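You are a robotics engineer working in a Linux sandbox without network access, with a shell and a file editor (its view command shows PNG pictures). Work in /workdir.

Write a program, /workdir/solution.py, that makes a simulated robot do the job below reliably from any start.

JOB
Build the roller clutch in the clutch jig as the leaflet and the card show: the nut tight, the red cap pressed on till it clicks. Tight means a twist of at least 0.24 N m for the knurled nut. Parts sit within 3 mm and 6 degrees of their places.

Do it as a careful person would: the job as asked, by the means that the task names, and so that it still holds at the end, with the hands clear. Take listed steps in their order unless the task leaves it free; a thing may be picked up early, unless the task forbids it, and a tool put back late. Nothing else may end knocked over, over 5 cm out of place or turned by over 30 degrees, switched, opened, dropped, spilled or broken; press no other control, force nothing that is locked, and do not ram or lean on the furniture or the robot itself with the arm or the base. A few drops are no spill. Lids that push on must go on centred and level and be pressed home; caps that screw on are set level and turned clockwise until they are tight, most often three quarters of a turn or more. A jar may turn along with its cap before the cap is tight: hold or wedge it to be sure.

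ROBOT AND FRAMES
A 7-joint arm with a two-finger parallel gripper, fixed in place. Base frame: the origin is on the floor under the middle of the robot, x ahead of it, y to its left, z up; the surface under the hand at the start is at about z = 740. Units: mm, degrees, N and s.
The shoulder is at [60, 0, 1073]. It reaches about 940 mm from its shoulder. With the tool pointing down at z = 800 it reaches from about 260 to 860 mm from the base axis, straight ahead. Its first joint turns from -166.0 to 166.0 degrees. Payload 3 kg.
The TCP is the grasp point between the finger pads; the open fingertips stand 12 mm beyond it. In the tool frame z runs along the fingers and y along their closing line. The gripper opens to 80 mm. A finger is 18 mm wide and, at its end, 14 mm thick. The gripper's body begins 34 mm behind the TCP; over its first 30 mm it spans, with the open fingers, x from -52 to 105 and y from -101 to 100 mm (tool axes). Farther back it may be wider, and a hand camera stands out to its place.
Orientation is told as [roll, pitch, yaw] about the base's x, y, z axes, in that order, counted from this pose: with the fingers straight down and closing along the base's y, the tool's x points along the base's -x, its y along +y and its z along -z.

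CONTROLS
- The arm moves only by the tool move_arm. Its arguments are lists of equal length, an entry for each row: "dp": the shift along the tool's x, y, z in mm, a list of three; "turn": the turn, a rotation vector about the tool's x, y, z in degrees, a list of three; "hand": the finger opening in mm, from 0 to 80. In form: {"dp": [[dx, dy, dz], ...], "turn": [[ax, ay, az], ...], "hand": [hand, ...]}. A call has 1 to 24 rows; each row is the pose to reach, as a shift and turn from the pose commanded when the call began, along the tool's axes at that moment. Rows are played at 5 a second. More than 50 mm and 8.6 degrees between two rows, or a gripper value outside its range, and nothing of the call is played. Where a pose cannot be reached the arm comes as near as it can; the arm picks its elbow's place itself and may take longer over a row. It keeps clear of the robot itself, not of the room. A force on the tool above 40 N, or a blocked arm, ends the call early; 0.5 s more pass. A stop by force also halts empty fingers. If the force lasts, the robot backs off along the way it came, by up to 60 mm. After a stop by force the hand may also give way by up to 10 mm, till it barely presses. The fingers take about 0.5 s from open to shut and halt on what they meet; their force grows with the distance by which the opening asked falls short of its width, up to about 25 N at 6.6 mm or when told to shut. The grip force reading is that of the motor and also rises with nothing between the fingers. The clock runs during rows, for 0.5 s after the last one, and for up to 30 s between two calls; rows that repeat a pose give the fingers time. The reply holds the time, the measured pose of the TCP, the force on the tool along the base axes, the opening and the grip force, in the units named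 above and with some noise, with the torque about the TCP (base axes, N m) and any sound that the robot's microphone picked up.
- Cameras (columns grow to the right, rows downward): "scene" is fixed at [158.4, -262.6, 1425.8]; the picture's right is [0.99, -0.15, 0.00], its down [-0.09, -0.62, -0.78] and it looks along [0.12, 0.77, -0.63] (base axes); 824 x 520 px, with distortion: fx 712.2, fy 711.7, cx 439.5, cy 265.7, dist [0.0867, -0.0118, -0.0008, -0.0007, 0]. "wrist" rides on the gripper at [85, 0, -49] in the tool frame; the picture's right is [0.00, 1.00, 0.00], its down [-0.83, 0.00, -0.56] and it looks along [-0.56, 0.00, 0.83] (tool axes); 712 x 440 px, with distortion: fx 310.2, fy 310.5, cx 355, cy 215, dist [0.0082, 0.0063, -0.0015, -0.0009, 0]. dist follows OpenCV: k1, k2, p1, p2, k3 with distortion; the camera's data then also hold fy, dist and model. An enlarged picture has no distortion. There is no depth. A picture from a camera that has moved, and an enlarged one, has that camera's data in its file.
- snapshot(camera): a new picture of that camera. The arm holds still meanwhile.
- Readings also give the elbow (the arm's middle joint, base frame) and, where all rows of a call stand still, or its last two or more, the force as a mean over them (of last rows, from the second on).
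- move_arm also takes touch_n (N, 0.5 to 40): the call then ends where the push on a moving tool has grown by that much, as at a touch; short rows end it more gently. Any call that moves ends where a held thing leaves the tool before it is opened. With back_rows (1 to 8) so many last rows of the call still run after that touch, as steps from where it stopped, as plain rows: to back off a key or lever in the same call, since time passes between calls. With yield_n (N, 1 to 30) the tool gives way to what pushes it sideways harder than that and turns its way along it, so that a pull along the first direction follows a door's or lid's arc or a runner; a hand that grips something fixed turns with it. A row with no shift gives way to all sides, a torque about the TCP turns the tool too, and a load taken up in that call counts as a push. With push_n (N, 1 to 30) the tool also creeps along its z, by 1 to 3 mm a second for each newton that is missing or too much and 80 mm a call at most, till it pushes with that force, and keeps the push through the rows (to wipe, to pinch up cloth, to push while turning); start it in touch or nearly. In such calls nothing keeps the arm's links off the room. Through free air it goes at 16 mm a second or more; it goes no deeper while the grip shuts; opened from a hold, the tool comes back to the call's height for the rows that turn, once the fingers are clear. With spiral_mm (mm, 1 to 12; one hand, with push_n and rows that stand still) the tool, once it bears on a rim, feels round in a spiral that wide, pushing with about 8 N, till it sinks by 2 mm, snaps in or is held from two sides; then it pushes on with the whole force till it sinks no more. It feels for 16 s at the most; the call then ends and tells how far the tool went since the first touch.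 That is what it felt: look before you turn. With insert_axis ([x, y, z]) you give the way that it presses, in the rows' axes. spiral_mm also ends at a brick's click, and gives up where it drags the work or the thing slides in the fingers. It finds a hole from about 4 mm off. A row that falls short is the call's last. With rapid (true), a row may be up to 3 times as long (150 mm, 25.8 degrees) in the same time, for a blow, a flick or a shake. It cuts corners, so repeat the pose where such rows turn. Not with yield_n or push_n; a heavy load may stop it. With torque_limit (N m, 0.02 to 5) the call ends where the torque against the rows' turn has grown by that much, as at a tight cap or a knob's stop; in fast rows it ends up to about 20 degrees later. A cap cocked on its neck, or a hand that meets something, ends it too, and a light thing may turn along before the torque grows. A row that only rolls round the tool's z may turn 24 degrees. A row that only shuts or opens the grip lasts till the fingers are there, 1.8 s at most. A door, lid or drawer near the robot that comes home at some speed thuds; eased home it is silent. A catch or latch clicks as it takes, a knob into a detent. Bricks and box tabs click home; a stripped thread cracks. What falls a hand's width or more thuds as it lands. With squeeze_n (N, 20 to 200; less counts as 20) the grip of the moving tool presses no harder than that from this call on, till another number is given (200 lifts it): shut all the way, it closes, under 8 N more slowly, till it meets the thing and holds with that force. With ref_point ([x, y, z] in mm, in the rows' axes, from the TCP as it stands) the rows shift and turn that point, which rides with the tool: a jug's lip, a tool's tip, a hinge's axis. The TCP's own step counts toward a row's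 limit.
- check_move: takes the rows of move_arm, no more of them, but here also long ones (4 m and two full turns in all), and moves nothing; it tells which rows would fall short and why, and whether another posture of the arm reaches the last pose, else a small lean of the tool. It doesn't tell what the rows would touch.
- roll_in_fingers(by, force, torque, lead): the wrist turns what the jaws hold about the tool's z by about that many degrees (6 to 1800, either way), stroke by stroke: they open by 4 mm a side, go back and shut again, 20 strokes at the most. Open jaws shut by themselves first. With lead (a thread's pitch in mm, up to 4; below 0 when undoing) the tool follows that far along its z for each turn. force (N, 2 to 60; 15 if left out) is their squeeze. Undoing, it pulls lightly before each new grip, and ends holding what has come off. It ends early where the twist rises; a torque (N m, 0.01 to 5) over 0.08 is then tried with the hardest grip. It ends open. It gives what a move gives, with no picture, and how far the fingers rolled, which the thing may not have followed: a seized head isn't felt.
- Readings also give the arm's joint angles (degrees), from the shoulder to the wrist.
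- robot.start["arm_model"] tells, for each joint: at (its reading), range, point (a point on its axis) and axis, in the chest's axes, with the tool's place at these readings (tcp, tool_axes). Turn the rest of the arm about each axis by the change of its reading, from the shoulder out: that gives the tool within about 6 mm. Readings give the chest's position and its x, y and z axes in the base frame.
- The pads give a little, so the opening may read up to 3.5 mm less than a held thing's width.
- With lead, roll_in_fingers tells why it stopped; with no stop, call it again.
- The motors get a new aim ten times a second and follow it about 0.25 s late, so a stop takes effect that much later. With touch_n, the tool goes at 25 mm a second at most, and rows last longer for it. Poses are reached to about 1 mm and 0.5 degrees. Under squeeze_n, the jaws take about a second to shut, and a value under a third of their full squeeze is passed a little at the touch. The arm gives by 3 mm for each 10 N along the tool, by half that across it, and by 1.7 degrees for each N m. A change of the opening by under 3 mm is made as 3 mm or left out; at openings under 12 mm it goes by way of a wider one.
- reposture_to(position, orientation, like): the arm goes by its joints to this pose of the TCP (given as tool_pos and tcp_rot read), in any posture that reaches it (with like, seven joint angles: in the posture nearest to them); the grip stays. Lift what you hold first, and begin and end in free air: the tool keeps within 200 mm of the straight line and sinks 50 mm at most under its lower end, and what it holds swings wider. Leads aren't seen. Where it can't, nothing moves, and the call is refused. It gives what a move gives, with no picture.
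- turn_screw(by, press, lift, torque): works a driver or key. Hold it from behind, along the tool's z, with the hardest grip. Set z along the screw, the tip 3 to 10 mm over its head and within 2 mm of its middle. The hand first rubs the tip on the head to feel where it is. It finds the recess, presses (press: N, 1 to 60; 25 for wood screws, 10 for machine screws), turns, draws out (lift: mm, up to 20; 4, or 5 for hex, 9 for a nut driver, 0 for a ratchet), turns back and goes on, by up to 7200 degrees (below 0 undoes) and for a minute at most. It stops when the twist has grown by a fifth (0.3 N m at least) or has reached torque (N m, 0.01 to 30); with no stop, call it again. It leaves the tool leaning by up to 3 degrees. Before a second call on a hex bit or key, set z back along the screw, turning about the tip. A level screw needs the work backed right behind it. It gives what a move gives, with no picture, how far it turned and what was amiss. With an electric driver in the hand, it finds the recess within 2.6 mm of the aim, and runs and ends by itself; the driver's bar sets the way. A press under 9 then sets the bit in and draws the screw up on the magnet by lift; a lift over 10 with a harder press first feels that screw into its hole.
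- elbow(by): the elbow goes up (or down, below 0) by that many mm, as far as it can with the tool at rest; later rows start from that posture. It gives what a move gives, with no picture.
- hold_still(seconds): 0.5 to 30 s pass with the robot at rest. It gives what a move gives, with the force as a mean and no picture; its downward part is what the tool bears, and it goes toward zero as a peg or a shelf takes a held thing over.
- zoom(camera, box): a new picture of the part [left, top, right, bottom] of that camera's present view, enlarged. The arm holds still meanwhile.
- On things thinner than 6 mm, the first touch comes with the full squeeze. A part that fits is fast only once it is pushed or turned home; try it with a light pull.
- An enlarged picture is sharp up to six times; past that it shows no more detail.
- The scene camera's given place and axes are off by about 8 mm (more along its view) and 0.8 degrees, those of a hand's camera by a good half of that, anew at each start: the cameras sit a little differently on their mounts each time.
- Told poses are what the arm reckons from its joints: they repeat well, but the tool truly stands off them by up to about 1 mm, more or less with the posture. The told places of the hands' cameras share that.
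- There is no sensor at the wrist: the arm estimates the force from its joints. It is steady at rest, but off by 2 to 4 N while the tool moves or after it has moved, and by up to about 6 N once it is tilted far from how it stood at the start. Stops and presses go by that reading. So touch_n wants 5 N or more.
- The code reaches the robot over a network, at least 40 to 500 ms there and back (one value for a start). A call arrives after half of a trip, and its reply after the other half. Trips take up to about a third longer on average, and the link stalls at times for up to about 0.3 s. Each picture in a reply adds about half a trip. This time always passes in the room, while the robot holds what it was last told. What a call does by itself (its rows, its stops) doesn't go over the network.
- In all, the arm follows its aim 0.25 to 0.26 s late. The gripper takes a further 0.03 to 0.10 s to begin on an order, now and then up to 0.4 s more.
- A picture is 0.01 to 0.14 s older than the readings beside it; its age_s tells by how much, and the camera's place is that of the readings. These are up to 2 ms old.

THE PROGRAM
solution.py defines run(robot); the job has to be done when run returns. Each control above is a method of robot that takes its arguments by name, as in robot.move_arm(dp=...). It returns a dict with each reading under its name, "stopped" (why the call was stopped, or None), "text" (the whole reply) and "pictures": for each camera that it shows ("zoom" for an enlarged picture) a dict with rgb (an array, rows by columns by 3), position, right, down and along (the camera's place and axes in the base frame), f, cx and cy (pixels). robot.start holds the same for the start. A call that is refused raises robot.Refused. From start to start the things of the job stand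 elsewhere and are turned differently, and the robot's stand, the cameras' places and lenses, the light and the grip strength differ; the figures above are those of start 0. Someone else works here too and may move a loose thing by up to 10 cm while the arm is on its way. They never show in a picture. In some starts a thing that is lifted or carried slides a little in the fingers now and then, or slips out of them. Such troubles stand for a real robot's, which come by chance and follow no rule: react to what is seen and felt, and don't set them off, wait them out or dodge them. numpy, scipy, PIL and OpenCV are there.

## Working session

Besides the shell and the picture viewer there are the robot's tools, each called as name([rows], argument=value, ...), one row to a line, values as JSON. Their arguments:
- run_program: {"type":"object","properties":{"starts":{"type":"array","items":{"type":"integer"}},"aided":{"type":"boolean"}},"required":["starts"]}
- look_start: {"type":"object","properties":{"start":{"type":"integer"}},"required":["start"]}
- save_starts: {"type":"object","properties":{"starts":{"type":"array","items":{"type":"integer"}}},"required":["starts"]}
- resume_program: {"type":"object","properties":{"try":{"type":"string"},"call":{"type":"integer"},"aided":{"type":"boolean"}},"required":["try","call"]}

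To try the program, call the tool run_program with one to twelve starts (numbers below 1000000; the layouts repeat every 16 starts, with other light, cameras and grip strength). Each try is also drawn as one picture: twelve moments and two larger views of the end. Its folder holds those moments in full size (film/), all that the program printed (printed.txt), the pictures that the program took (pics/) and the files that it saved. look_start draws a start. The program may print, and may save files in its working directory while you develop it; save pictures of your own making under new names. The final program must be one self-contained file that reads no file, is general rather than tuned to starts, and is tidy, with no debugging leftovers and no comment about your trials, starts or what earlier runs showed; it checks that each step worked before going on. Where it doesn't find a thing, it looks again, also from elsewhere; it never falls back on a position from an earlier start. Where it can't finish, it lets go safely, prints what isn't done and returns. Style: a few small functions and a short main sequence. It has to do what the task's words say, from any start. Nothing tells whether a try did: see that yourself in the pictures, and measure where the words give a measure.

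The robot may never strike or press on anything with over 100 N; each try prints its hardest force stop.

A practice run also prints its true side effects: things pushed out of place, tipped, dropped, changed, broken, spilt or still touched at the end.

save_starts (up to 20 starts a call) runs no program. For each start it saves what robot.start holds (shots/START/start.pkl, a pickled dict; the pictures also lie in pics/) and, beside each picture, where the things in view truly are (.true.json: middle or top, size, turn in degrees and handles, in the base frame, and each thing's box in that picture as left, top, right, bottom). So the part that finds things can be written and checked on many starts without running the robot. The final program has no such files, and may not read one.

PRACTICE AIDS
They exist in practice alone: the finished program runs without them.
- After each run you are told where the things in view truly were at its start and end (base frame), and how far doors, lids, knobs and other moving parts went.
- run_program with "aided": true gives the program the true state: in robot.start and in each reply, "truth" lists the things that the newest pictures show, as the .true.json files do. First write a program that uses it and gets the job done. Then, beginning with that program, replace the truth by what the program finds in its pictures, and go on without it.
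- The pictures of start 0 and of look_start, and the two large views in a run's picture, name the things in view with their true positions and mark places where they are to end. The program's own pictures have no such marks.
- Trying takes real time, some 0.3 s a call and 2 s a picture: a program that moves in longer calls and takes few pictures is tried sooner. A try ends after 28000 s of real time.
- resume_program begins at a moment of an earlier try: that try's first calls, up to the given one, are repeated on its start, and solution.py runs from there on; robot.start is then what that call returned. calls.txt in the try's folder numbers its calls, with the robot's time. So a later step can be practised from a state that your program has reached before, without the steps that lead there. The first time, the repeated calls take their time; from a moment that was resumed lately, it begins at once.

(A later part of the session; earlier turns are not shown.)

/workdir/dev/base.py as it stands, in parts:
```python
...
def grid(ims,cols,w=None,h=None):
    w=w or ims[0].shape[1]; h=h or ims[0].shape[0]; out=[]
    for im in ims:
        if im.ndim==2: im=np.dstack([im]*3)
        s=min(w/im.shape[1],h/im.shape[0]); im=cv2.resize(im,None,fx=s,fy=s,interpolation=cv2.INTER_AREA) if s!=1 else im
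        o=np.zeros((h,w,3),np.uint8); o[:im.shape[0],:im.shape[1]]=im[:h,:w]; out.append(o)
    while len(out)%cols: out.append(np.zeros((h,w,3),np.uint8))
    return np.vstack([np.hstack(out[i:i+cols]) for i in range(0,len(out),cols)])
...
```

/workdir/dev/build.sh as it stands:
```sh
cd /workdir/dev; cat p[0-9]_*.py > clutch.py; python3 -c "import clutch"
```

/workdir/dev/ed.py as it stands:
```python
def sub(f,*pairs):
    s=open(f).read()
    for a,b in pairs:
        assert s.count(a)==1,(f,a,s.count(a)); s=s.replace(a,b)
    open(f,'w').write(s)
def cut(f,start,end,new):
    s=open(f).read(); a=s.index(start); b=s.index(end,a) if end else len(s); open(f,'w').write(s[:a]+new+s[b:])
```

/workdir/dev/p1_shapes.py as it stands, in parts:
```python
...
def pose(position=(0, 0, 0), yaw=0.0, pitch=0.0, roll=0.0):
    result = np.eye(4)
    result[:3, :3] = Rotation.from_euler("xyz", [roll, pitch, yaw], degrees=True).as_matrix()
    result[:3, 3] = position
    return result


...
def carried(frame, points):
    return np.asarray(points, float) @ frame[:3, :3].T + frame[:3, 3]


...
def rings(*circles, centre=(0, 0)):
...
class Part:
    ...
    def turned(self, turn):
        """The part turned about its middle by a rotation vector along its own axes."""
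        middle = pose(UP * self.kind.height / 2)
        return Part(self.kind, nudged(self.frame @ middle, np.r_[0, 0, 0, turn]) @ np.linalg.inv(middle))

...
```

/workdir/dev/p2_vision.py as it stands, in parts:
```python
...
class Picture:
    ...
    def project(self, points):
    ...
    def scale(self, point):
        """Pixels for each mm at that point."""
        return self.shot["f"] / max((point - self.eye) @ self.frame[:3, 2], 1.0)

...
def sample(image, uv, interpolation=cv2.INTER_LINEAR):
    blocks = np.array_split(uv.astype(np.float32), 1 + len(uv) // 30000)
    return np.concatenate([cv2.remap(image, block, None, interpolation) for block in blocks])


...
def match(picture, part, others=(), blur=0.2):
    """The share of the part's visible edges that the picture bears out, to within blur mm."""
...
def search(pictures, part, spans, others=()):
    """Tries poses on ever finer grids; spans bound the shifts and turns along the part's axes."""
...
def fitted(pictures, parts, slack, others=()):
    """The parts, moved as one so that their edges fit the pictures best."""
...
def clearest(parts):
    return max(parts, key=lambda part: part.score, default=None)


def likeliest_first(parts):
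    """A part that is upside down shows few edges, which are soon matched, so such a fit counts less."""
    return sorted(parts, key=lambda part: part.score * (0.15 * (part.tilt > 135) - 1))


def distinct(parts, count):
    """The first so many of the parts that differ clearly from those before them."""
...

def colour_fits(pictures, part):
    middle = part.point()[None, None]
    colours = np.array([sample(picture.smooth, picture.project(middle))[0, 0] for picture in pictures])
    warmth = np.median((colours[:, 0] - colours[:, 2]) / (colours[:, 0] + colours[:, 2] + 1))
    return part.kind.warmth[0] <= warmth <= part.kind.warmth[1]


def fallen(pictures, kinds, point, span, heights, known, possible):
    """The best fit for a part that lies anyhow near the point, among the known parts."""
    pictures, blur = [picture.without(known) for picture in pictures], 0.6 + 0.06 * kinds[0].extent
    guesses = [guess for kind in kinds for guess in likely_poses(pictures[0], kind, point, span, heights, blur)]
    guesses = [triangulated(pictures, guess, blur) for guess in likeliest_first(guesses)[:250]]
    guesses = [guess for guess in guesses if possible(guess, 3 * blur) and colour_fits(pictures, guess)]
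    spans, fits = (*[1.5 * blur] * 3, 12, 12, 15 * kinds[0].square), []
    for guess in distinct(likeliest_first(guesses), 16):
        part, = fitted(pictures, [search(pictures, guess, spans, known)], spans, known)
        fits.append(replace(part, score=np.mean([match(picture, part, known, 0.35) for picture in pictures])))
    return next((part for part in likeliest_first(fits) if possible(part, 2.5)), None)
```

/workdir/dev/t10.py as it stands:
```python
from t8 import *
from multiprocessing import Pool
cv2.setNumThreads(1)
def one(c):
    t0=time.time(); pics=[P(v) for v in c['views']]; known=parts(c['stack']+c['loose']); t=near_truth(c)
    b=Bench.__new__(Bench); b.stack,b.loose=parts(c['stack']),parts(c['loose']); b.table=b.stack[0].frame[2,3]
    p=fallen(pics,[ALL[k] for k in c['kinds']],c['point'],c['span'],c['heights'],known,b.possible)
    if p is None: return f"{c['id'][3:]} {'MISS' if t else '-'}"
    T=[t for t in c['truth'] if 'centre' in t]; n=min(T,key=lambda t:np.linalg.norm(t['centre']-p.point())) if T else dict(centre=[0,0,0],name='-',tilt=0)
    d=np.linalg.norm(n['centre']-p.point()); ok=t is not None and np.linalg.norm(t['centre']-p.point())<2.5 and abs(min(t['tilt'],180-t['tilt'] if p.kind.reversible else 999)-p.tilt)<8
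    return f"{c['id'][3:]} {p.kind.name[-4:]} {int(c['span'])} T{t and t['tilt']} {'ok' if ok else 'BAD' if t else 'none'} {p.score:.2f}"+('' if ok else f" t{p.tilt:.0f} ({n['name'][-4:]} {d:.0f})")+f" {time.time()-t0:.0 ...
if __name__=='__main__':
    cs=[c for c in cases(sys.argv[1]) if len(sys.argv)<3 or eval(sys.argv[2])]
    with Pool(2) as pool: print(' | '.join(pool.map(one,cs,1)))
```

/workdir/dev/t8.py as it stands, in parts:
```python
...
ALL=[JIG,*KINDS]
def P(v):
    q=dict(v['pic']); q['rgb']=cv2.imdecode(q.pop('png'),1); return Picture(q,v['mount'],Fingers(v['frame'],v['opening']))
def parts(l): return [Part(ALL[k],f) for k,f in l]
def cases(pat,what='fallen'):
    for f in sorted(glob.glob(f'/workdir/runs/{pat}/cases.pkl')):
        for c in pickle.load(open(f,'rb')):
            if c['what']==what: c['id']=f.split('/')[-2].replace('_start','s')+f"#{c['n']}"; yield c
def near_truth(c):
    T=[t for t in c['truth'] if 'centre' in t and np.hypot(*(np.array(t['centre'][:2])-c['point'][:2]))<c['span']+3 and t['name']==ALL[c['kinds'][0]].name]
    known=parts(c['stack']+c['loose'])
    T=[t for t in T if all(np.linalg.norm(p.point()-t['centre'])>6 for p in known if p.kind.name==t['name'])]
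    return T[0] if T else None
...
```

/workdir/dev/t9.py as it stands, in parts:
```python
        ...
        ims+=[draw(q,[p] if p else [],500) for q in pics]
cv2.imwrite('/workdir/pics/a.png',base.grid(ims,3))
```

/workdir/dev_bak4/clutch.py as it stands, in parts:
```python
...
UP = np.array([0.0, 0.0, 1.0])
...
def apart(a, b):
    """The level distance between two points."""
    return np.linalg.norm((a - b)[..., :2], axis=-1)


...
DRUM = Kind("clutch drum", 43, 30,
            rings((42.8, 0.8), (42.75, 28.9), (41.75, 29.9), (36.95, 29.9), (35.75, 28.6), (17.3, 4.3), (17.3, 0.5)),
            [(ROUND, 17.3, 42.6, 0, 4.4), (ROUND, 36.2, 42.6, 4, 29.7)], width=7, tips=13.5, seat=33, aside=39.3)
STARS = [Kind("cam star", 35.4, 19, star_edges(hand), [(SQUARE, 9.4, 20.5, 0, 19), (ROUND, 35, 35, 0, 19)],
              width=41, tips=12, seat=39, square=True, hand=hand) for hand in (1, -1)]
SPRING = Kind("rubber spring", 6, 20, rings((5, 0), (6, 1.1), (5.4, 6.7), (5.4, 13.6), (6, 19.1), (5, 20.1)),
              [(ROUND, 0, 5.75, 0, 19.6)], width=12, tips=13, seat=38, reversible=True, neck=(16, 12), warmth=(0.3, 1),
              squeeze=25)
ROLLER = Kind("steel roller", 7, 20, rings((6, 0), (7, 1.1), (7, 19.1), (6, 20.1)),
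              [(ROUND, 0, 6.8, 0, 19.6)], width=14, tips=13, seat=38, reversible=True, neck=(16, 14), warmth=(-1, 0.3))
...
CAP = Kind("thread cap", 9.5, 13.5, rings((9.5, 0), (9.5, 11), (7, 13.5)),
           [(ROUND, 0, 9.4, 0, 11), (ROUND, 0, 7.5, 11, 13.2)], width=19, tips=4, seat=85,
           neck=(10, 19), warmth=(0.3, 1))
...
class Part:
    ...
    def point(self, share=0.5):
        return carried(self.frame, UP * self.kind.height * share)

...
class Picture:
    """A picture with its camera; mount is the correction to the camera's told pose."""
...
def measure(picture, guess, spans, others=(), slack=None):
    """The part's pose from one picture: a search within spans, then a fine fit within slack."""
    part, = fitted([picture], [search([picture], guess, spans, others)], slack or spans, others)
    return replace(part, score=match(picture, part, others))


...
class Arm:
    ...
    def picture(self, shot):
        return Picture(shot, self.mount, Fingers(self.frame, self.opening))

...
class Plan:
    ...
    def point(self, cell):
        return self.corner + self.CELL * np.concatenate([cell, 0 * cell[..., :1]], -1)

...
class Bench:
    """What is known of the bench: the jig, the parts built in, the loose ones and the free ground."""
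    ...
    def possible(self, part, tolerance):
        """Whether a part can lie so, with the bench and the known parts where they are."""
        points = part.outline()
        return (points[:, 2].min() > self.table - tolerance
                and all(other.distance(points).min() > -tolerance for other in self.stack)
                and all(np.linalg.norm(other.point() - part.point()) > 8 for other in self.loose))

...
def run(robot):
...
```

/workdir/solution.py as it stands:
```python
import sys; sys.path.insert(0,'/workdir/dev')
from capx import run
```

```bash
cd /workdir/dev; cat t8.py | head -30; grep -n "FALLEN\|LOCATE\|SIGHT\|IDENT" ../runs/061_start102/log.txt | tail -42 | cut -c1-200 | grep -v "IDENT.*None" | tail -22
```

```text
import pickle,sys,glob,time
from clutch import *
import clutch as C, base
from mech import show
np.set_printoptions(linewidth=200,suppress=True,precision=1)
ALL=[JIG,*KINDS]
def P(v):
    q=dict(v['pic']); q['rgb']=cv2.imdecode(q.pop('png'),1); return Picture(q,v['mount'],Fingers(v['frame'],v['opening']))
def parts(l): return [Part(ALL[k],f) for k,f in l]
def cases(pat,what='fallen'):
    for f in sorted(glob.glob(f'/workdir/runs/{pat}/cases.pkl')):
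        for c in pickle.load(open(f,'rb')):
            if c['what']==what: c['id']=f.split('/')[-2].replace('_start','s')+f"#{c['n']}"; yield c
def near_truth(c):
    T=[t for t in c['truth'] if 'centre' in t and np.hypot(*(np.array(t['centre'][:2])-c['point'][:2]))<c['span']+3 and t['name']==ALL[c['kinds'][0]].name]
    known=parts(c['stack']+c['loose'])
    T=[t for t in T if all(np.linalg.norm(p.point()-t['centre'])>6 for p in known if p.kind.name==t['name'])]
    return T[0] if T else None
def draw(pic,ps,w=400):
    im=pic.rgb.copy()
    for p in ps:
        for u in drawn(pic,p.frame,visible_edges(pic,p))[0]: cv2.circle(im,(int(round(u[0]*8)),int(round(u[1]*8))),10,(255,0,255),-1,cv2.LINE_AA,3)
    return cv2.resize(im[...,::-1],(w,int(w*440/712)),interpolation=cv2.INTER_AREA)
if __name__=='__main__':
    for c in cases('024*'):
        t=near_truth(c); print(c['id'],ALL[c['kinds'][0]].name[-6:],int(c['span']),t and (t['tilt']),end=' | ')
612:FALLEN thread cap [291.13 613.83 747.8 ] 18 [0.] cpu 7 (np.float64(0.77), 2)
613:LOCATE [288.6 611.5 747.8] tilt 0 s0.77 | T [289.0, 611.0, 747.0] y109.0 t180 z[740.0, 753.0]
619:SIGHT True thread cap [288.8  612.62 741.05] ypr [-179.98    0.     -0.  ] s0.77 | T [289.0, 611.0, 747.0] y109.0 t180 z[740.0, 753.0]
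623:SIGHT True thread cap [288.89 613.   741.05] ypr [-179.98    0.     -0.  ] s0.77 | T [289.0, 611.0, 747.0] y109.0 t180 z[740.0, 753.0]
687:FALLEN thread cap [287.13 531.83 747.8 ] 18 [0.] cpu 16 (np.float64(0.73), 0)
688:LOCATE [284.8 532.1 750.3] tilt 0 s0.73 | T [285.0, 531.0, 747.0] y72.0 t180 z[740.0, 753.0]
694:SIGHT True thread cap [284.61 531.36 743.54] ypr [ 0.04  0.   -0.  ] s0.73 | T [285.0, 531.0, 747.0] y72.0 t180 z[740.0, 753.0]
698:SIGHT True thread cap [284.07 530.76 743.54] ypr [ 0.04  0.   -0.  ] s0.73 | T [285.0, 531.0, 747.0] y72.0 t180 z[740.0, 753.0]
762:FALLEN thread cap [245.13 487.83 747.8 ] 18 [0.] cpu 26 (np.float64(0.73), 3)
763:LOCATE [245.7 488.8 747.8] tilt 0 s0.73 | T [246.0, 488.0, 747.0] y39.0 t180 z[740.0, 753.0]
769:SIGHT True thread cap [245.5  489.64 741.05] ypr [59.75 -0.   -0.  ] s0.73 | T [246.0, 488.0, 747.0] y39.0 t180 z[740.0, 753.0]
773:SIGHT True thread cap [245.38 489.85 741.05] ypr [59.75 -0.    0.  ] s0.73 | T [246.0, 488.0, 747.0] y39.0 t180 z[740.0, 753.0]
831:FALLEN thread cap [273.13 503.83 747.8 ] 18 [0.] cpu 28 (np.float64(0.8), 1)
832:LOCATE [272.2 504.5 747.8] tilt 0 s0.80 | T [273.0, 503.0, 747.0] y-36.0 t0 z[740.0, 753.0]
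838:SIGHT True thread cap [271.98 504.35 741.05] ypr [ 0.09  0.   -0.  ] s0.80 | T [273.0, 503.0, 747.0] y-36.0 t0 z[740.0, 753.0]
842:SIGHT True thread cap [271.71 503.81 741.05] ypr [ 0.09 -0.   -0.  ] s0.80 | T [273.0, 503.0, 747.0] y-36.0 t0 z[740.0, 753.0]
```

```bash
cd /workdir/dev; cat > t11.py <<'E'
from t8 import *
def ratio(pic,frame,down):
    z=0 if down else 13.5
    a,b=(sample(pic.smooth,pic.project(carried(frame,rings((r,zz))[:,:3]))[None])[0,:,0] for r,zz in((3,z),(8,z if down else 12.5)))
    return np.median(a)/np.median(b)
for c in cases('0[2-6]*'):
    if ALL[c['kinds'][0]] is not CAP: continue
    t=near_truth(c) if c['truth'] else None
    if not t or 20<t['tilt']<160: continue
    pics=[P(v) for v in c['views']]; ctr=np.array(t['centre'])+(0,0,.8)
    out=[]
    for down in (0,1):
        p=Part(CAP,pose(ctr-UP*6.75)); p=p.turned((180*down,0,0)); p,=fitted(pics,[search(pics,p,(2,2,2,0,0,0))],(2,2,2,0,0,0))
        out.append(f"{'down' if down else 'up'} s{np.mean([match(q,p,(),.35) for q in pics]):.2f} r"+str(np.round([100*ratio(q,p.frame,down) for q in pics]).astype(int)))
    print(c['id'],t['tilt'],*out)
E
python3 t11.py
```

```text
025s11#808 180 up s0.78 r[44 45 35] down s0.93 r[45 44 33]
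026s10#537 0 up s0.90 r[114 110 117] down s0.72 r[114 105 116]
026s11#428 180 up s0.76 r[40 48 44] down s0.95 r[40 48 40]
026s11#460 180 up s0.70 r[47 49 30] down s0.82 r[47 47 28]
027s26#363 0 up s0.86 r[113 111 113] down s0.70 r[113 105 106]
061s102#78 0 up s0.82 r[118 112 121] down s0.60 r[116 103 120]
061s102#145 0 up s0.71 r[116 101 123] down s0.61 r[118 103 126]
061s102#179 180 up s0.75 r[54 54 31] down s0.87 r[55 51 33]
061s102#211 180 up s0.70 r[56 53 32] down s0.84 r[56 51 26]
061s102#238 180 up s0.78 r[54 53 27] down s0.91 r[55 51 28]
061s102#270 180 up s0.71 r[55 53 34] down s0.85 r[55 51 29]
061s102#302 180 up s0.68 r[56 54 34] down s0.82 r[56 53 28]
061s102#333 0 up s0.80 r[118 113 123] down s0.68 r[118 102 123]
```

```bash
cd /workdir/dev; python3 - <<'E'
from ed import *
cut('p2_vision.py','def colour_fits(','def fallen(','''def colour_at(pictures, part, points):
    """The typical colour that the pictures show at these points of the part."""
    points = carried(part.frame, points)[None, :, :3]
    return np.median(np.vstack([sample(picture.smooth, picture.project(points))[0] for picture in pictures]), 0)


def colour_fits(pictures, part):
    """Whether the part has its colour. The cap's ends have much the same edges, but the open one is dark inside."""
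    if part.kind is CAP and not 45 < part.tilt < 135:
        middle, rim = (colour_at(pictures, part, rings((radius, CAP.height * (part.tilt < 90)))[:, :3])[0]
                       for radius in (3, 8))
        if (middle < 0.75 * rim) != (part.tilt > 90):
            return False
    red, _, blue = colour_at(pictures, part, [UP * part.kind.height / 2])
    return part.kind.warmth[0] <= (red - blue) / (red + blue + 1) <= part.kind.warmth[1]


''')
sub('p2_vision.py',("[None, :, :3]\n    return np.median(np.vstack","[None]\n    return np.median(np.vstack"),
("    return next((part for part in likeliest_first(fits) if possible(part, 2.5)), None)",
 "    return next((part for part in likeliest_first(fits) if possible(part, 2.5) and colour_fits(pictures, part)), None)"))
E
sh build.sh; awk 'length>120' clutch.py; nproc; time python3 t10.py '0[2-6]*' "ALL[c['kinds'][0]] is CAP and c['truth']"
```

```text
2
s11#808  cap 18 T180 ok 0.92 29s | s10#429  cap 18 T90 ok 0.75 33s | s10#457  cap 18 T90 ok 0.74 27s | s10#467  cap 55 T90 ok 0.57 41s | s10#477  cap 8 T90 ok 0.71 34s | s10#492 - | s10#510  cap 18 T90 ok 0.70 33s | s10#537  cap 18 T0 ok 0.90 28s | s11#428  cap 18 T180 ok 0.95 44s | s11#460  cap 18 T180 ok 0.82 23s | s26#363  cap 18 T0 ok 0.87 33s | s102#78  cap 18 T0 ok 0.81 26s | s102#111  cap 18 T90 ok 0.72 29s | s102#145  cap 18 T0 ok 0.69 24s | s102#179  cap 18 T180 BAD 0.56 t21 ( cap 1) 9s | s102#211  cap 18 T180 ok 0.83 32s | s102#238  cap 18 T180 BAD 0.63 t158 ( cap 2) 13s | s102#270  cap 18 T180 ok 0.85 22s | s102#302  cap 18 T180 ok 0.82 32s | s102#333  cap 18 T0 ok 0.80 35s
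real	5m26.603s
user	9m58.412s
sys	0m24.778s
```

```bash
cd /workdir/dev; python3 - <<'E'
from ed import *
cut('p2_vision.py','    spans, fits = (*[1.5 * blur] * 3',None,'''
    def polished(guess):
        spans = (*[1.5 * blur] * 3, 12, 12, 15 * guess.kind.square)
        part, = fitted(pictures, [search(pictures, guess, spans, known)], spans, known)
        return replace(part, score=np.mean([match(picture, part, known, 0.35) for picture in pictures]))

    fits = [polished(guess) for guess in distinct(likeliest_first(guesses), 16)]
    if fits and kinds[0] is CAP:
        on_end = Part(CAP, pose(clearest(fits).point() - UP * CAP.height / 2))
        fits += [polished(on_end), polished(on_end.turned((180, 0, 0)))]
    return next((part for part in likeliest_first(fits) if possible(part, 2.5) and colour_fits(pictures, part)), None)
''')
E
sh build.sh; awk 'length>120' clutch.py; time python3 t10.py '061*' "c['n'] in (179,238,111,145)"
```

```text
s102#111  cap 18 T90 ok 0.72 37s | s102#145  cap 18 T0 ok 0.69 48s | s102#179  cap 18 T180 BAD 0.56 t21 ( cap 1) 15s | s102#238  cap 18 T180 ok 0.91 19s
real	1m10.054s
user	1m57.167s
sys	0m2.004s
```

run_program(starts=[102,5], aided=true)

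```text
start 102: the program ran to its end; ended at 1152 s after 486 calls; force stops 0; side effects: none; picture: runs/062_start102/film.png
truly, at the start (base frame, mm): clutch shaft middle [296.0, 435.0, 780.0], turned 129.0 degrees; bronze bush middle [420.0, 319.0, 744.0], turned -119.0 degrees; clutch drum middle [279.0, 806.0, 755.0], turned -72.0 degrees; cam star middle [119.0, 727.0, 750.0], turned 169.0 degrees; rubber spring middle [583.0, 466.0, 750.0], turned -43.0 degrees; steel roller middle [422.0, 420.0, 750.0], turned -68.0 degrees; rubber spring middle [505.0, 313.0, 750.0], turned -127.0 degrees; steel roller middle [623.0, 605.0, 750.0], turned -47.0 degrees; rubber spring middle [553.0, 547.0, 750.0], turned 104.0 degrees; steel roller middle [470.0, 413.0, 750.0], turned 141.0 degrees; rubber spring middle [632.0, 459.0, 750.0], turned -4.0 degrees; steel roller middle [543.0, 453.0, 750.0], turned -71.0 degrees; clutch cover middle [420.0, 742.0, 746.0], turned 126.0 degrees; knurled nut middle [367.0, 578.0, 745.0], turned -171.0 degrees; thread cap middle [540.0, 391.0, 747.0], turned -76.0 degrees
truly, at the end (base frame, mm): clutch shaft middle [296.0, 435.0, 780.0], turned 129.0 degrees; bronze bush middle [420.0, 319.0, 744.0], turned -119.0 degrees; clutch drum middle [279.0, 806.0, 755.0], turned -72.0 degrees; cam star middle [119.0, 727.0, 750.0], turned 169.0 degrees; rubber spring middle [583.0, 466.0, 750.0], turned -43.0 degrees; steel roller middle [422.0, 420.0, 750.0], turned -68.0 degrees; rubber spring middle [505.0, 313.0, 750.0], turned -127.0 degrees; steel roller middle [623.0, 605.0, 750.0], turned -47.0 degrees; rubber spring middle [553.0, 547.0, 750.0], turned 104.0 degrees; steel roller middle [470.0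, 413.0, 750.0], turned 141.0 degrees; rubber spring middle [632.0, 459.0, 750.0], turned -4.0 degrees; steel roller middle [543.0, 453.0, 750.0], turned -71.0 degrees; clutch cover middle [420.0, 742.0, 746.0], turned 126.0 degrees; knurled nut middle [367.0, 578.0, 745.0], turned -171.0 degrees; thread cap middle [284.0, 540.0, 747.0], turned 50.0 degrees; grey plug middle [-13.0, 747.0, 747.0], turned -45.0 degrees
0/0 | drop p20: 178/180 (p56) 89/90 (p52) 0/0 | drop p55: 91/90 (p32) 90/90 (p52) 0/0 | drop p40: 178/180 (p56) 90/90 (p52) 0/0 | drop p20: 90/90 (p52) 0/0 | drop p20: 90/90 (p52) 0/0 | drop p40: 0/0

start 5: the program ran to its end; ended at 1446 s after 528 calls; force stops 0; side effects: none; picture: runs/062_start5/film.png
truly, at the start (base frame, mm): clutch shaft middle [593.0, 390.0, 780.0], turned 99.0 degrees; bronze bush middle [654.0, 275.0, 744.0], turned 104.0 degrees; clutch drum middle [537.0, 488.0, 755.0], turned 75.0 degrees; cam star middle [384.0, 427.0, 750.0], turned -62.0 degrees; rubber spring middle [444.0, 340.0, 750.0], turned -88.0 degrees; steel roller middle [535.0, 162.0, 750.0], turned 61.0 degrees; rubber spring middle [417.0, 132.0, 750.0], turned -144.0 degrees; steel roller middle [535.0, 65.0, 750.0], turned -32.0 degrees; rubber spring middle [511.0, 286.0, 750.0], turned 96.0 degrees; steel roller middle [418.0, 16.0, 750.0], turned 117.0 degrees; rubber spring middle [363.0, 185.0, 750.0], turned -56.0 degrees; steel roller middle [505.0, 350.0, 750.0], turned -180.0 degrees; clutch cover middle [616.0, 11.0, 746.0], turned 135.0 degrees; knurled nut middle [479.0, 151.0, 745.0], turned 168.0 degrees; thread cap middle [576.0, 273.0, 747.0], turned 41.0 degrees
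truly, at the end (base frame, mm): clutch shaft middle [593.0, 390.0, 780.0], turned 99.0 degrees; bronze bush middle [654.0, 275.0, 744.0], turned 104.0 degrees; clutch drum middle [537.0, 488.0, 755.0], turned 75.0 degrees; cam star middle [384.0, 427.0, 750.0], turned -62.0 degrees; rubber spring middle [444.0, 340.0, 750.0], turned -88.0 degrees; steel roller middle [535.0, 162.0, 750.0], turned 61.0 degrees; rubber spring middle [417.0, 132.0, 750.0], turned -144.0 degrees; steel roller middle [535.0, 65.0, 750.0], turned -32.0 degrees; rubber spring middle [511.0, 286.0, 750.0], turned 96.0 degrees; steel roller middle [418.0, 16.0, 750.0], turned 117.0 degrees; rubber spring middle [363.0, 185.0, 750.0], turned -56.0 degrees; steel roller middle [505.0, 350.0, 750.0], turned -180.0 degrees; clutch cover middle [616.0, 11.0, 746.0], turned 135.0 degrees; knurled nut middle [479.0, 151.0, 745.0], turned 168.0 degrees; thread cap middle [372.0, 305.0, 747.0], turned -101.0 degrees; grey plug middle [319.0, 688.0, 747.0], turned -90.0 degrees
0/0 | drop p40: 89/90 (p52) 0/0 | drop p20: 179/180 (p56) 89/90 (p52) 0/0 | drop p55: 179/180 (p54) 90/90 (p52) 0/0 | drop p20: 180/180 (p56) 89/90 (p50) 0/0 | drop p40: 176/180 (p56) 91/90 (p52) 0/0 | drop p20: 91/90 (p0) 90/90 (p52) 0/0
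```

```bash
cd /workdir/dev; cp p*.py clutch.py ../dev_bak4/; cp clutch.py ../solution.py; cat > t12.py <<'E'
from t8 import *
c=[c for c in cases('061*') if c['n']==179][0]
pics=[P(v) for v in c['views']]; known=parts(c['stack']+c['loose']); t=near_truth(c)
b=Bench.__new__(Bench); b.stack,b.loose=parts(c['stack']),parts(c['loose']); b.table=b.stack[0].frame[2,3]
lf=C.likeliest_first
def spy(ps):
    r=lf(ps)
    if len(r)<20: print([(round(p.score,2),round(p.tilt),(p.point()-t['centre']).round(1).tolist(),bool(b.possible(p,2.5)),bool(colour_fits(pics,p))) for p in r[:8]])
    return r
C.likeliest_first=spy
print(b.table,[(p.kind.name,p.point().round()) for p in b.loose if apart(p.point(),c['point'])<40])
fallen(pics,[CAP],c['point'],c['span'],c['heights'],known,b.possible)
E
python3 t12.py
```

```text
741.048825579167 []
[(np.float64(0.68), 120, [1.1, 0.4, 0.7], False, True), (np.float64(0.58), 60, [-3.8, 1.5, 3.6], True, True)]
[(np.float64(0.87), 179, [-0.7, 0.5, -0.2], True, False), (np.float64(0.72), 3, [-0.8, 0.6, 2.3], True, False), (np.float64(0.56), 21, [0.1, -0.2, 1.5], True, True), (np.float64(0.62), 147, [3.7, -0.8, -2.3], False, True)]
```

```bash
cd /workdir/dev; python3 - <<'E'
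from ed import *
cut('p2_vision.py','def colour_fits(','def fallen(','''def colour_fits(pictures, part):
    """Whether the part has its colour. The cap's ends have much the same edges, but the open one is dark inside."""
    red, _, blue = colour_at(pictures, part, [UP * part.kind.height / 2])
    if part.kind is CAP and not 45 < part.tilt < 135:
        (inside, _, _), (red, _, blue) = (
            colour_at(pictures, part, rings((radius, CAP.height * (part.tilt < 90)))[:, :3]) for radius in (3, 8))
        if (inside < 0.75 * red) != (part.tilt > 90):
            return False
    return part.kind.warmth[0] <= (red - blue) / (red + blue + 1) <= part.kind.warmth[1]


''')
E
sh build.sh; awk 'length>120' clutch.py; time python3 t10.py '06[12]*' "c['n'] in (179,238,78,145) or (near_truth(c) or {}).get('tilt')==180 and 's5#' in c['id']"; cp p*.py clutch.py ../dev_bak4/; cp clutch.py ../solution.py
```

```text
s102#78  cap 18 T0 ok 0.81 25s | s102#145  cap 18 T0 ok 0.69 26s | s102#179  cap 18 T180 ok 0.87 8s | s102#238  cap 18 T180 ok 0.91 15s | s102#78  cap 18 T180 ok 0.92 20s | s5#126  cap 18 T180 ok 0.94 24s | s5#179  cap 18 T0 ok 0.90 28s | s5#207  cap 18 T180 ok 0.95 23s | s5#291  cap 18 T180 ok 0.94 27s | s5#374  cap 18 T180 ok 0.87 27s
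real	1m55.399s
user	3m36.573s
sys	0m2.932s
```

run_program(starts=[102])

```text
start 102: the program ran to its end; ended at 722 s after 360 calls; force stops 0; side effects: none; picture: runs/063_start102/film.png
truly, at the start (base frame, mm): clutch shaft middle [296.0, 435.0, 780.0], turned 129.0 degrees; bronze bush middle [420.0, 319.0, 744.0], turned -119.0 degrees; clutch drum middle [279.0, 806.0, 755.0], turned -72.0 degrees; cam star middle [119.0, 727.0, 750.0], turned 169.0 degrees; rubber spring middle [583.0, 466.0, 750.0], turned -43.0 degrees; steel roller middle [422.0, 420.0, 750.0], turned -68.0 degrees; rubber spring middle [505.0, 313.0, 750.0], turned -127.0 degrees; steel roller middle [623.0, 605.0, 750.0], turned -47.0 degrees; rubber spring middle [553.0, 547.0, 750.0], turned 104.0 degrees; steel roller middle [470.0, 413.0, 750.0], turned 141.0 degrees; rubber spring middle [632.0, 459.0, 750.0], turned -4.0 degrees; steel roller middle [543.0, 453.0, 750.0], turned -71.0 degrees; clutch cover middle [420.0, 742.0, 746.0], turned 126.0 degrees; knurled nut middle [367.0, 578.0, 745.0], turned -171.0 degrees; thread cap middle [540.0, 391.0, 747.0], turned -76.0 degrees
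truly, at the end (base frame, mm): clutch shaft middle [444.0, 549.0, 790.0], turned 134.0 degrees; clutch drum middle [443.0, 550.0, 788.0], turned 140.0 degrees; steel roller middle [459.0, 526.0, 788.0], turned -9.0 degrees; clutch cover middle [443.0, 550.0, 805.0], turned -41.0 degrees; knurled nut middle [444.0, 549.0, 817.0], turned 99.0 degrees; thread cap middle [444.0, 549.0, 831.0], turned -52.0 degrees; clutch leaflet middle [663.0, 769.0, 873.0], turned -45.0 degrees
The clutch is built: the nut is tight and the cap has clicked.
```

```bash
cd /workdir/dev; sed -n 1,60p p2_vision.py; cat ../runs/063_start102/pics/$(ls ../runs/063_start102/pics | grep zoom.json | tail -1) | head -c 600
```

```text
# ---------------------------------------------------------------- pictures and edge fitting

class Picture:
    """A picture with its camera; mount is the correction to the camera's told pose."""

    def __init__(self, shot, mount, fingers):
        self.shot, self.rgb, self.fingers = shot, np.ascontiguousarray(shot["rgb"]), fingers
        self.told = pose(shot["position"])
        axes = np.array([shot["right"], shot["down"], shot["along"]]).T
        self.told[:3, :3] = Rotation.from_matrix(axes).as_matrix()
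        self.size, self.spread = np.array(self.rgb.shape[1::-1]), {}
        self.remount(mount)

    def remount(self, mount):
        self.frame = nudged(self.told, mount)
        self.eye = self.frame[:3, 3]

    def project(self, points):
        seen = (points - self.eye) @ self.frame[:3, :3]
        depth = np.maximum(seen[..., 2], 1.0)
        x, y = np.clip(seen[..., 0] / depth, -2, 2), np.clip(seen[..., 1] / depth, -2, 2)
        if self.shot.get("dist") is not None:
            k1, k2, p1, p2, k3 = self.shot["dist"]
            r = np.minimum(x * x + y * y, 2.5)
            gain = 1 + r * (k1 + r * (k2 + r * k3))
            x, y = (x * gain + 2 * p1 * x * y + p2 * (r + 2 * x * x),
                    y * gain + p1 * (r + 2 * y * y) + 2 * p2 * x * y)
        f = self.shot["f"]
        return np.stack([f * x + self.shot["cx"], self.shot.get("fy", f) * y + self.shot["cy"]], -1)

    def scale(self, point):
        """Pixels for each mm at that point."""
        return self.shot["f"] / max((point - self.eye) @ self.frame[:3, 2], 1.0)

    def shows(self, points, margin=3):
        uv = self.project(points)
        return ((uv > margin) & (uv < self.size - 1 - margin)).all(-1)

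    def sees(self, points, bodies=()):
        """Which points are in the picture with neither a finger nor one of the bodies before them."""
        rays = self.eye - points
        lengths = np.linalg.norm(rays, axis=1, keepdims=True)
        steps = np.r_[np.arange(0.4, 6, 0.4), np.arange(6, 110, 1.5)][:, None, None]
        near = points + np.minimum(steps / lengths, 1) * rays
        far = self.eye - np.minimum(np.arange(50, 130, 2.5)[:, None, None] / lengths, 1) * rays
        hidden = self.fingers.covers(far).any(0)
        for body in bodies:
            hidden |= body.covers(near).any(0)
        return ~hidden & self.shows(points)

    @cached_property
    def smooth(self):
        return cv2.GaussianBlur(self.rgb.astype(np.float32), (0, 0), 1.0)

    @cached_property
    def edge_field(self):
        """Thin colour edges as (cos, sin) of twice their direction, weaker for faint ones."""
        gx, gy = (cv2.Sobel(self.smooth, cv2.CV_32F, *d) / 8 for d in ((1, 0), (0, 1)))
        best = (gx * gx + gy * gy).argmax(2)[..., None]
{"position": [400.3, 475.5, 984.4], "right": [-0.8642, 0.5032, 0.0013], "down": [0.4174, 0.7154, 0.5604], "along": [0.2811, 0.4849, -0.8282], "f": 689.9, "cx": 354.4, "cy": 380.0, "age_s": 0.047}
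```

```bash
cd /workdir/dev; cat > under.py <<'E'
"""checks springs and rollers in the last picture before the cover: python3 under.py 'runs glob'"""
import sys,glob,json
from clutch import *
from base import grid
from multiprocessing import Pool
cv2.setNumThreads(1)
class No:
    def covers(s,p): return np.zeros(p.shape[:-1],bool)
def load(f):
    s=json.load(open(f)); s['rgb']=cv2.imread(f[:-4]+'png')[...,::-1]; return Picture(s,np.zeros(6),No())
def hit(s,z):
    d=np.array(s['along'])+np.array(s['right'])*(356-s['cx'])/s['f']+np.array(s['down'])*(220-s['cy'])/s['f']
    return np.array(s['position'])+d*(z-s['position'][2])/d[2]
def one(run):
    fs=sorted(glob.glob(run+'/pics/*_zoom.json'),key=lambda f:int(f.split('/')[-1].split('_')[0])); J=[json.load(open(f)) for f in fs]
    H=np.array([hit(s,777) for s in J]); mid=H[np.argmax([(apart(H,h)<8).sum() for h in H])]; best=None
    for f,s,h in list(zip(fs,J,H))[::-1]:
        if apart(h,mid)>14 or s['position'][2]<935: continue
        p=load(f); c=sample(p.smooth,p.project(mid*(1,1,0)+rings((29,798))[:,:3])[None])[0]
        if ((c[:,0]>1.35*c[:,1])&(c[:,1]>1.3*c[:,2])&(c[:,0]>110)).mean()>.12: best=f,p; break
    if not best: return run+' no picture',np.zeros((190,190,3),np.uint8)
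    f,p=best; base=mid*(1,1,0)+UP*741
    drum=clearest(measure(p,Part(DRUM,pose(base+UP*(33+dz))),(10,10,0,0,0,0),slack=(3,3,5,0,0,0)) for dz in(-4,0,4)); base=drum.frame[:3,3]-UP*33
    star=clearest(measure(p,Part(k,pose(base+UP*39)),(1.5,1.5,0,0,0,45),[drum]) for k in STARS); out=[]; im=p.rgb[...,::-1].copy()
    for kind,(x,y) in ((SPRING,(27.1,9.4)),(ROLLER,(28.1,-4.3))):
        for k in range(4):
            g=star.frame@pose(yaw=90*k)@pose((x,y*star.kind.hand,-1)); r=measure(p,Part(kind,g),(4,4,0,0,0,0),[drum,star])
            out.append((apart(r.frame[:3,3],g[:3,3]),r.score))
    uv=p.project(base+rings((47,63),(44,40))[:,:3]); a=np.maximum(uv.min(0),0).astype(int); b=uv.max(0).astype(int)
    im=cv2.resize(im[a[1]:b[1],a[0]:b[0]],(190,190),interpolation=cv2.INTER_AREA); n=run.split('start')[-1]; cv2.putText(im,n,(2,14),0,.5,(0,255,255),1,cv2.LINE_AA)
    o=np.array(out); return f"{n}: star {star.score:.2f} worst off spring {o[:4,0].max():.1f} roller {o[4:,0].max():.1f} min score {o[:,1].min():.2f}",im
if __name__=='__main__':
    runs=sorted([r for a in sys.argv[1:] for r in glob.glob('/workdir/runs/'+a)],key=lambda r:int(r.split('start')[-1]))
    with Pool(2) as pool: R=pool.map(one,runs,1)
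    print('\n'.join(r[0] for r in R)); cv2.imwrite('/workdir/pics/a.png',grid([r[1] for r in R],6))
E
python3 under.py '059_*'
```

```text
94: star 0.54 worst off spring 1.5 roller 1.2 min score 0.38
95: star 0.56 worst off spring 1.6 roller 0.9 min score 0.39
96: star 0.53 worst off spring 0.9 roller 1.4 min score 0.44
97: star 0.41 worst off spring 1.6 roller 1.7 min score 0.27
98: star 0.52 worst off spring 2.0 roller 3.1 min score 0.33
99: star 0.27 worst off spring 4.2 roller 5.0 min score 0.10
100: star 0.52 worst off spring 0.9 roller 1.4 min score 0.28
101: star 0.43 worst off spring 1.7 roller 1.0 min score 0.30
102: star 0.45 worst off spring 1.4 roller 3.6 min score 0.20
103: star 0.59 worst off spring 1.8 roller 1.5 min score 0.23
104: star 0.56 worst off spring 1.9 roller 2.7 min score 0.31
105: star 0.52 worst off spring 6.0 roller 3.2 min score 0.32
```

View /workdir/pics/a.png

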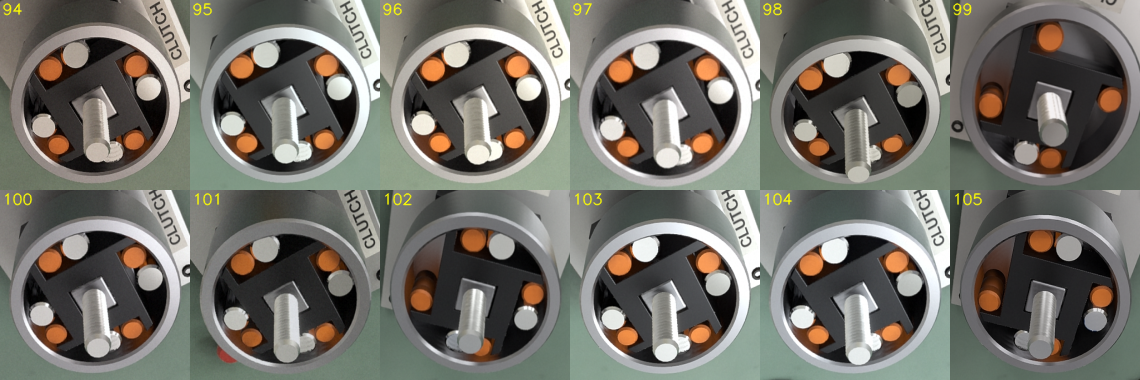

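```bash
cd /workdir/dev; python3 - <<'E'
from ed import *
sub('under.py',("s['position'][2]<935","s['position'][2]<900"),("rings((29,798))","rings((27,798),(31,798))"),("(c[:,0]>110)).mean()>.12","(c[:,0]>90)).mean()>.06"),
("o=np.array(out); return","o=np.array(out); o[o[:,1]<.36,0]=0; return"),("min score {o[:,1].min():.2f}","unclear {(o[:,1]<.36).sum()}"),("'\\n'.join","' | '.join"),("star {star.score:.2f} worst off spring","s"),("} roller {","} r {"))
E
python3 under.py '059_*99' '059_*102' '059_*105' '059_*98'
```

```text
98: s 1.1 r 1.1 unclear 2 | 99: s 0.0 r 0.0 unclear 8 | 102: s 0.0 r 0.0 unclear 8 | 105: s 1.5 r 2.0 unclear 0
```

View /workdir/pics/a.png

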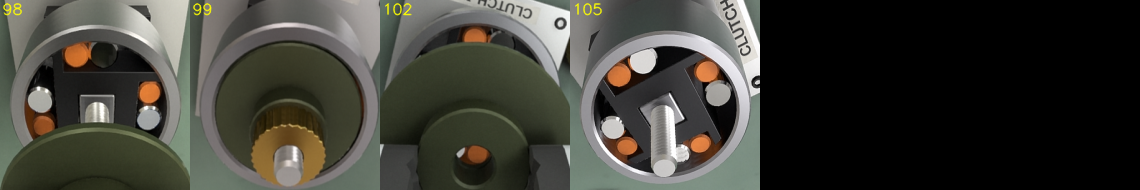

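```bash
cd /workdir/dev; python3 - <<'E'
from ed import *
cut('under.py',"        p=load(f); c=sample","    if not best","""        p=load(f); c=p.smooth; m=((c[...,0]>1.4*c[...,1])&(c[...,1]>1.25*c[...,2])&(c[...,0]>100)&(c[...,1]>.4*c[...,0])).astype(np.uint8)
        disk=cv2.fillConvexPoly(np.zeros_like(m),cv2.convexHull(p.project(mid*(1,1,0)+rings((42,798))[:,:3]).astype(np.int32)),1)
        st=cv2.connectedComponentsWithStats(m&disk)[2][1:,4]
        if (st>12*p.scale(mid)**2).sum()>=4: best=f,p; break
""")
E
python3 under.py '059_*99' '059_*102' '059_*105' '059_*98' '063*' '058*'
```

```text
89: s 1.2 r 2.1 unclear 0 | 98: s 2.0 r 1.8 unclear 1 | 99: s 2.4 r 2.3 unclear 1 | 102: s 1.2 r 1.2 unclear 0 | 102: s 1.8 r 1.2 unclear 1 | 105: s 1.5 r 2.0 unclear 0
```

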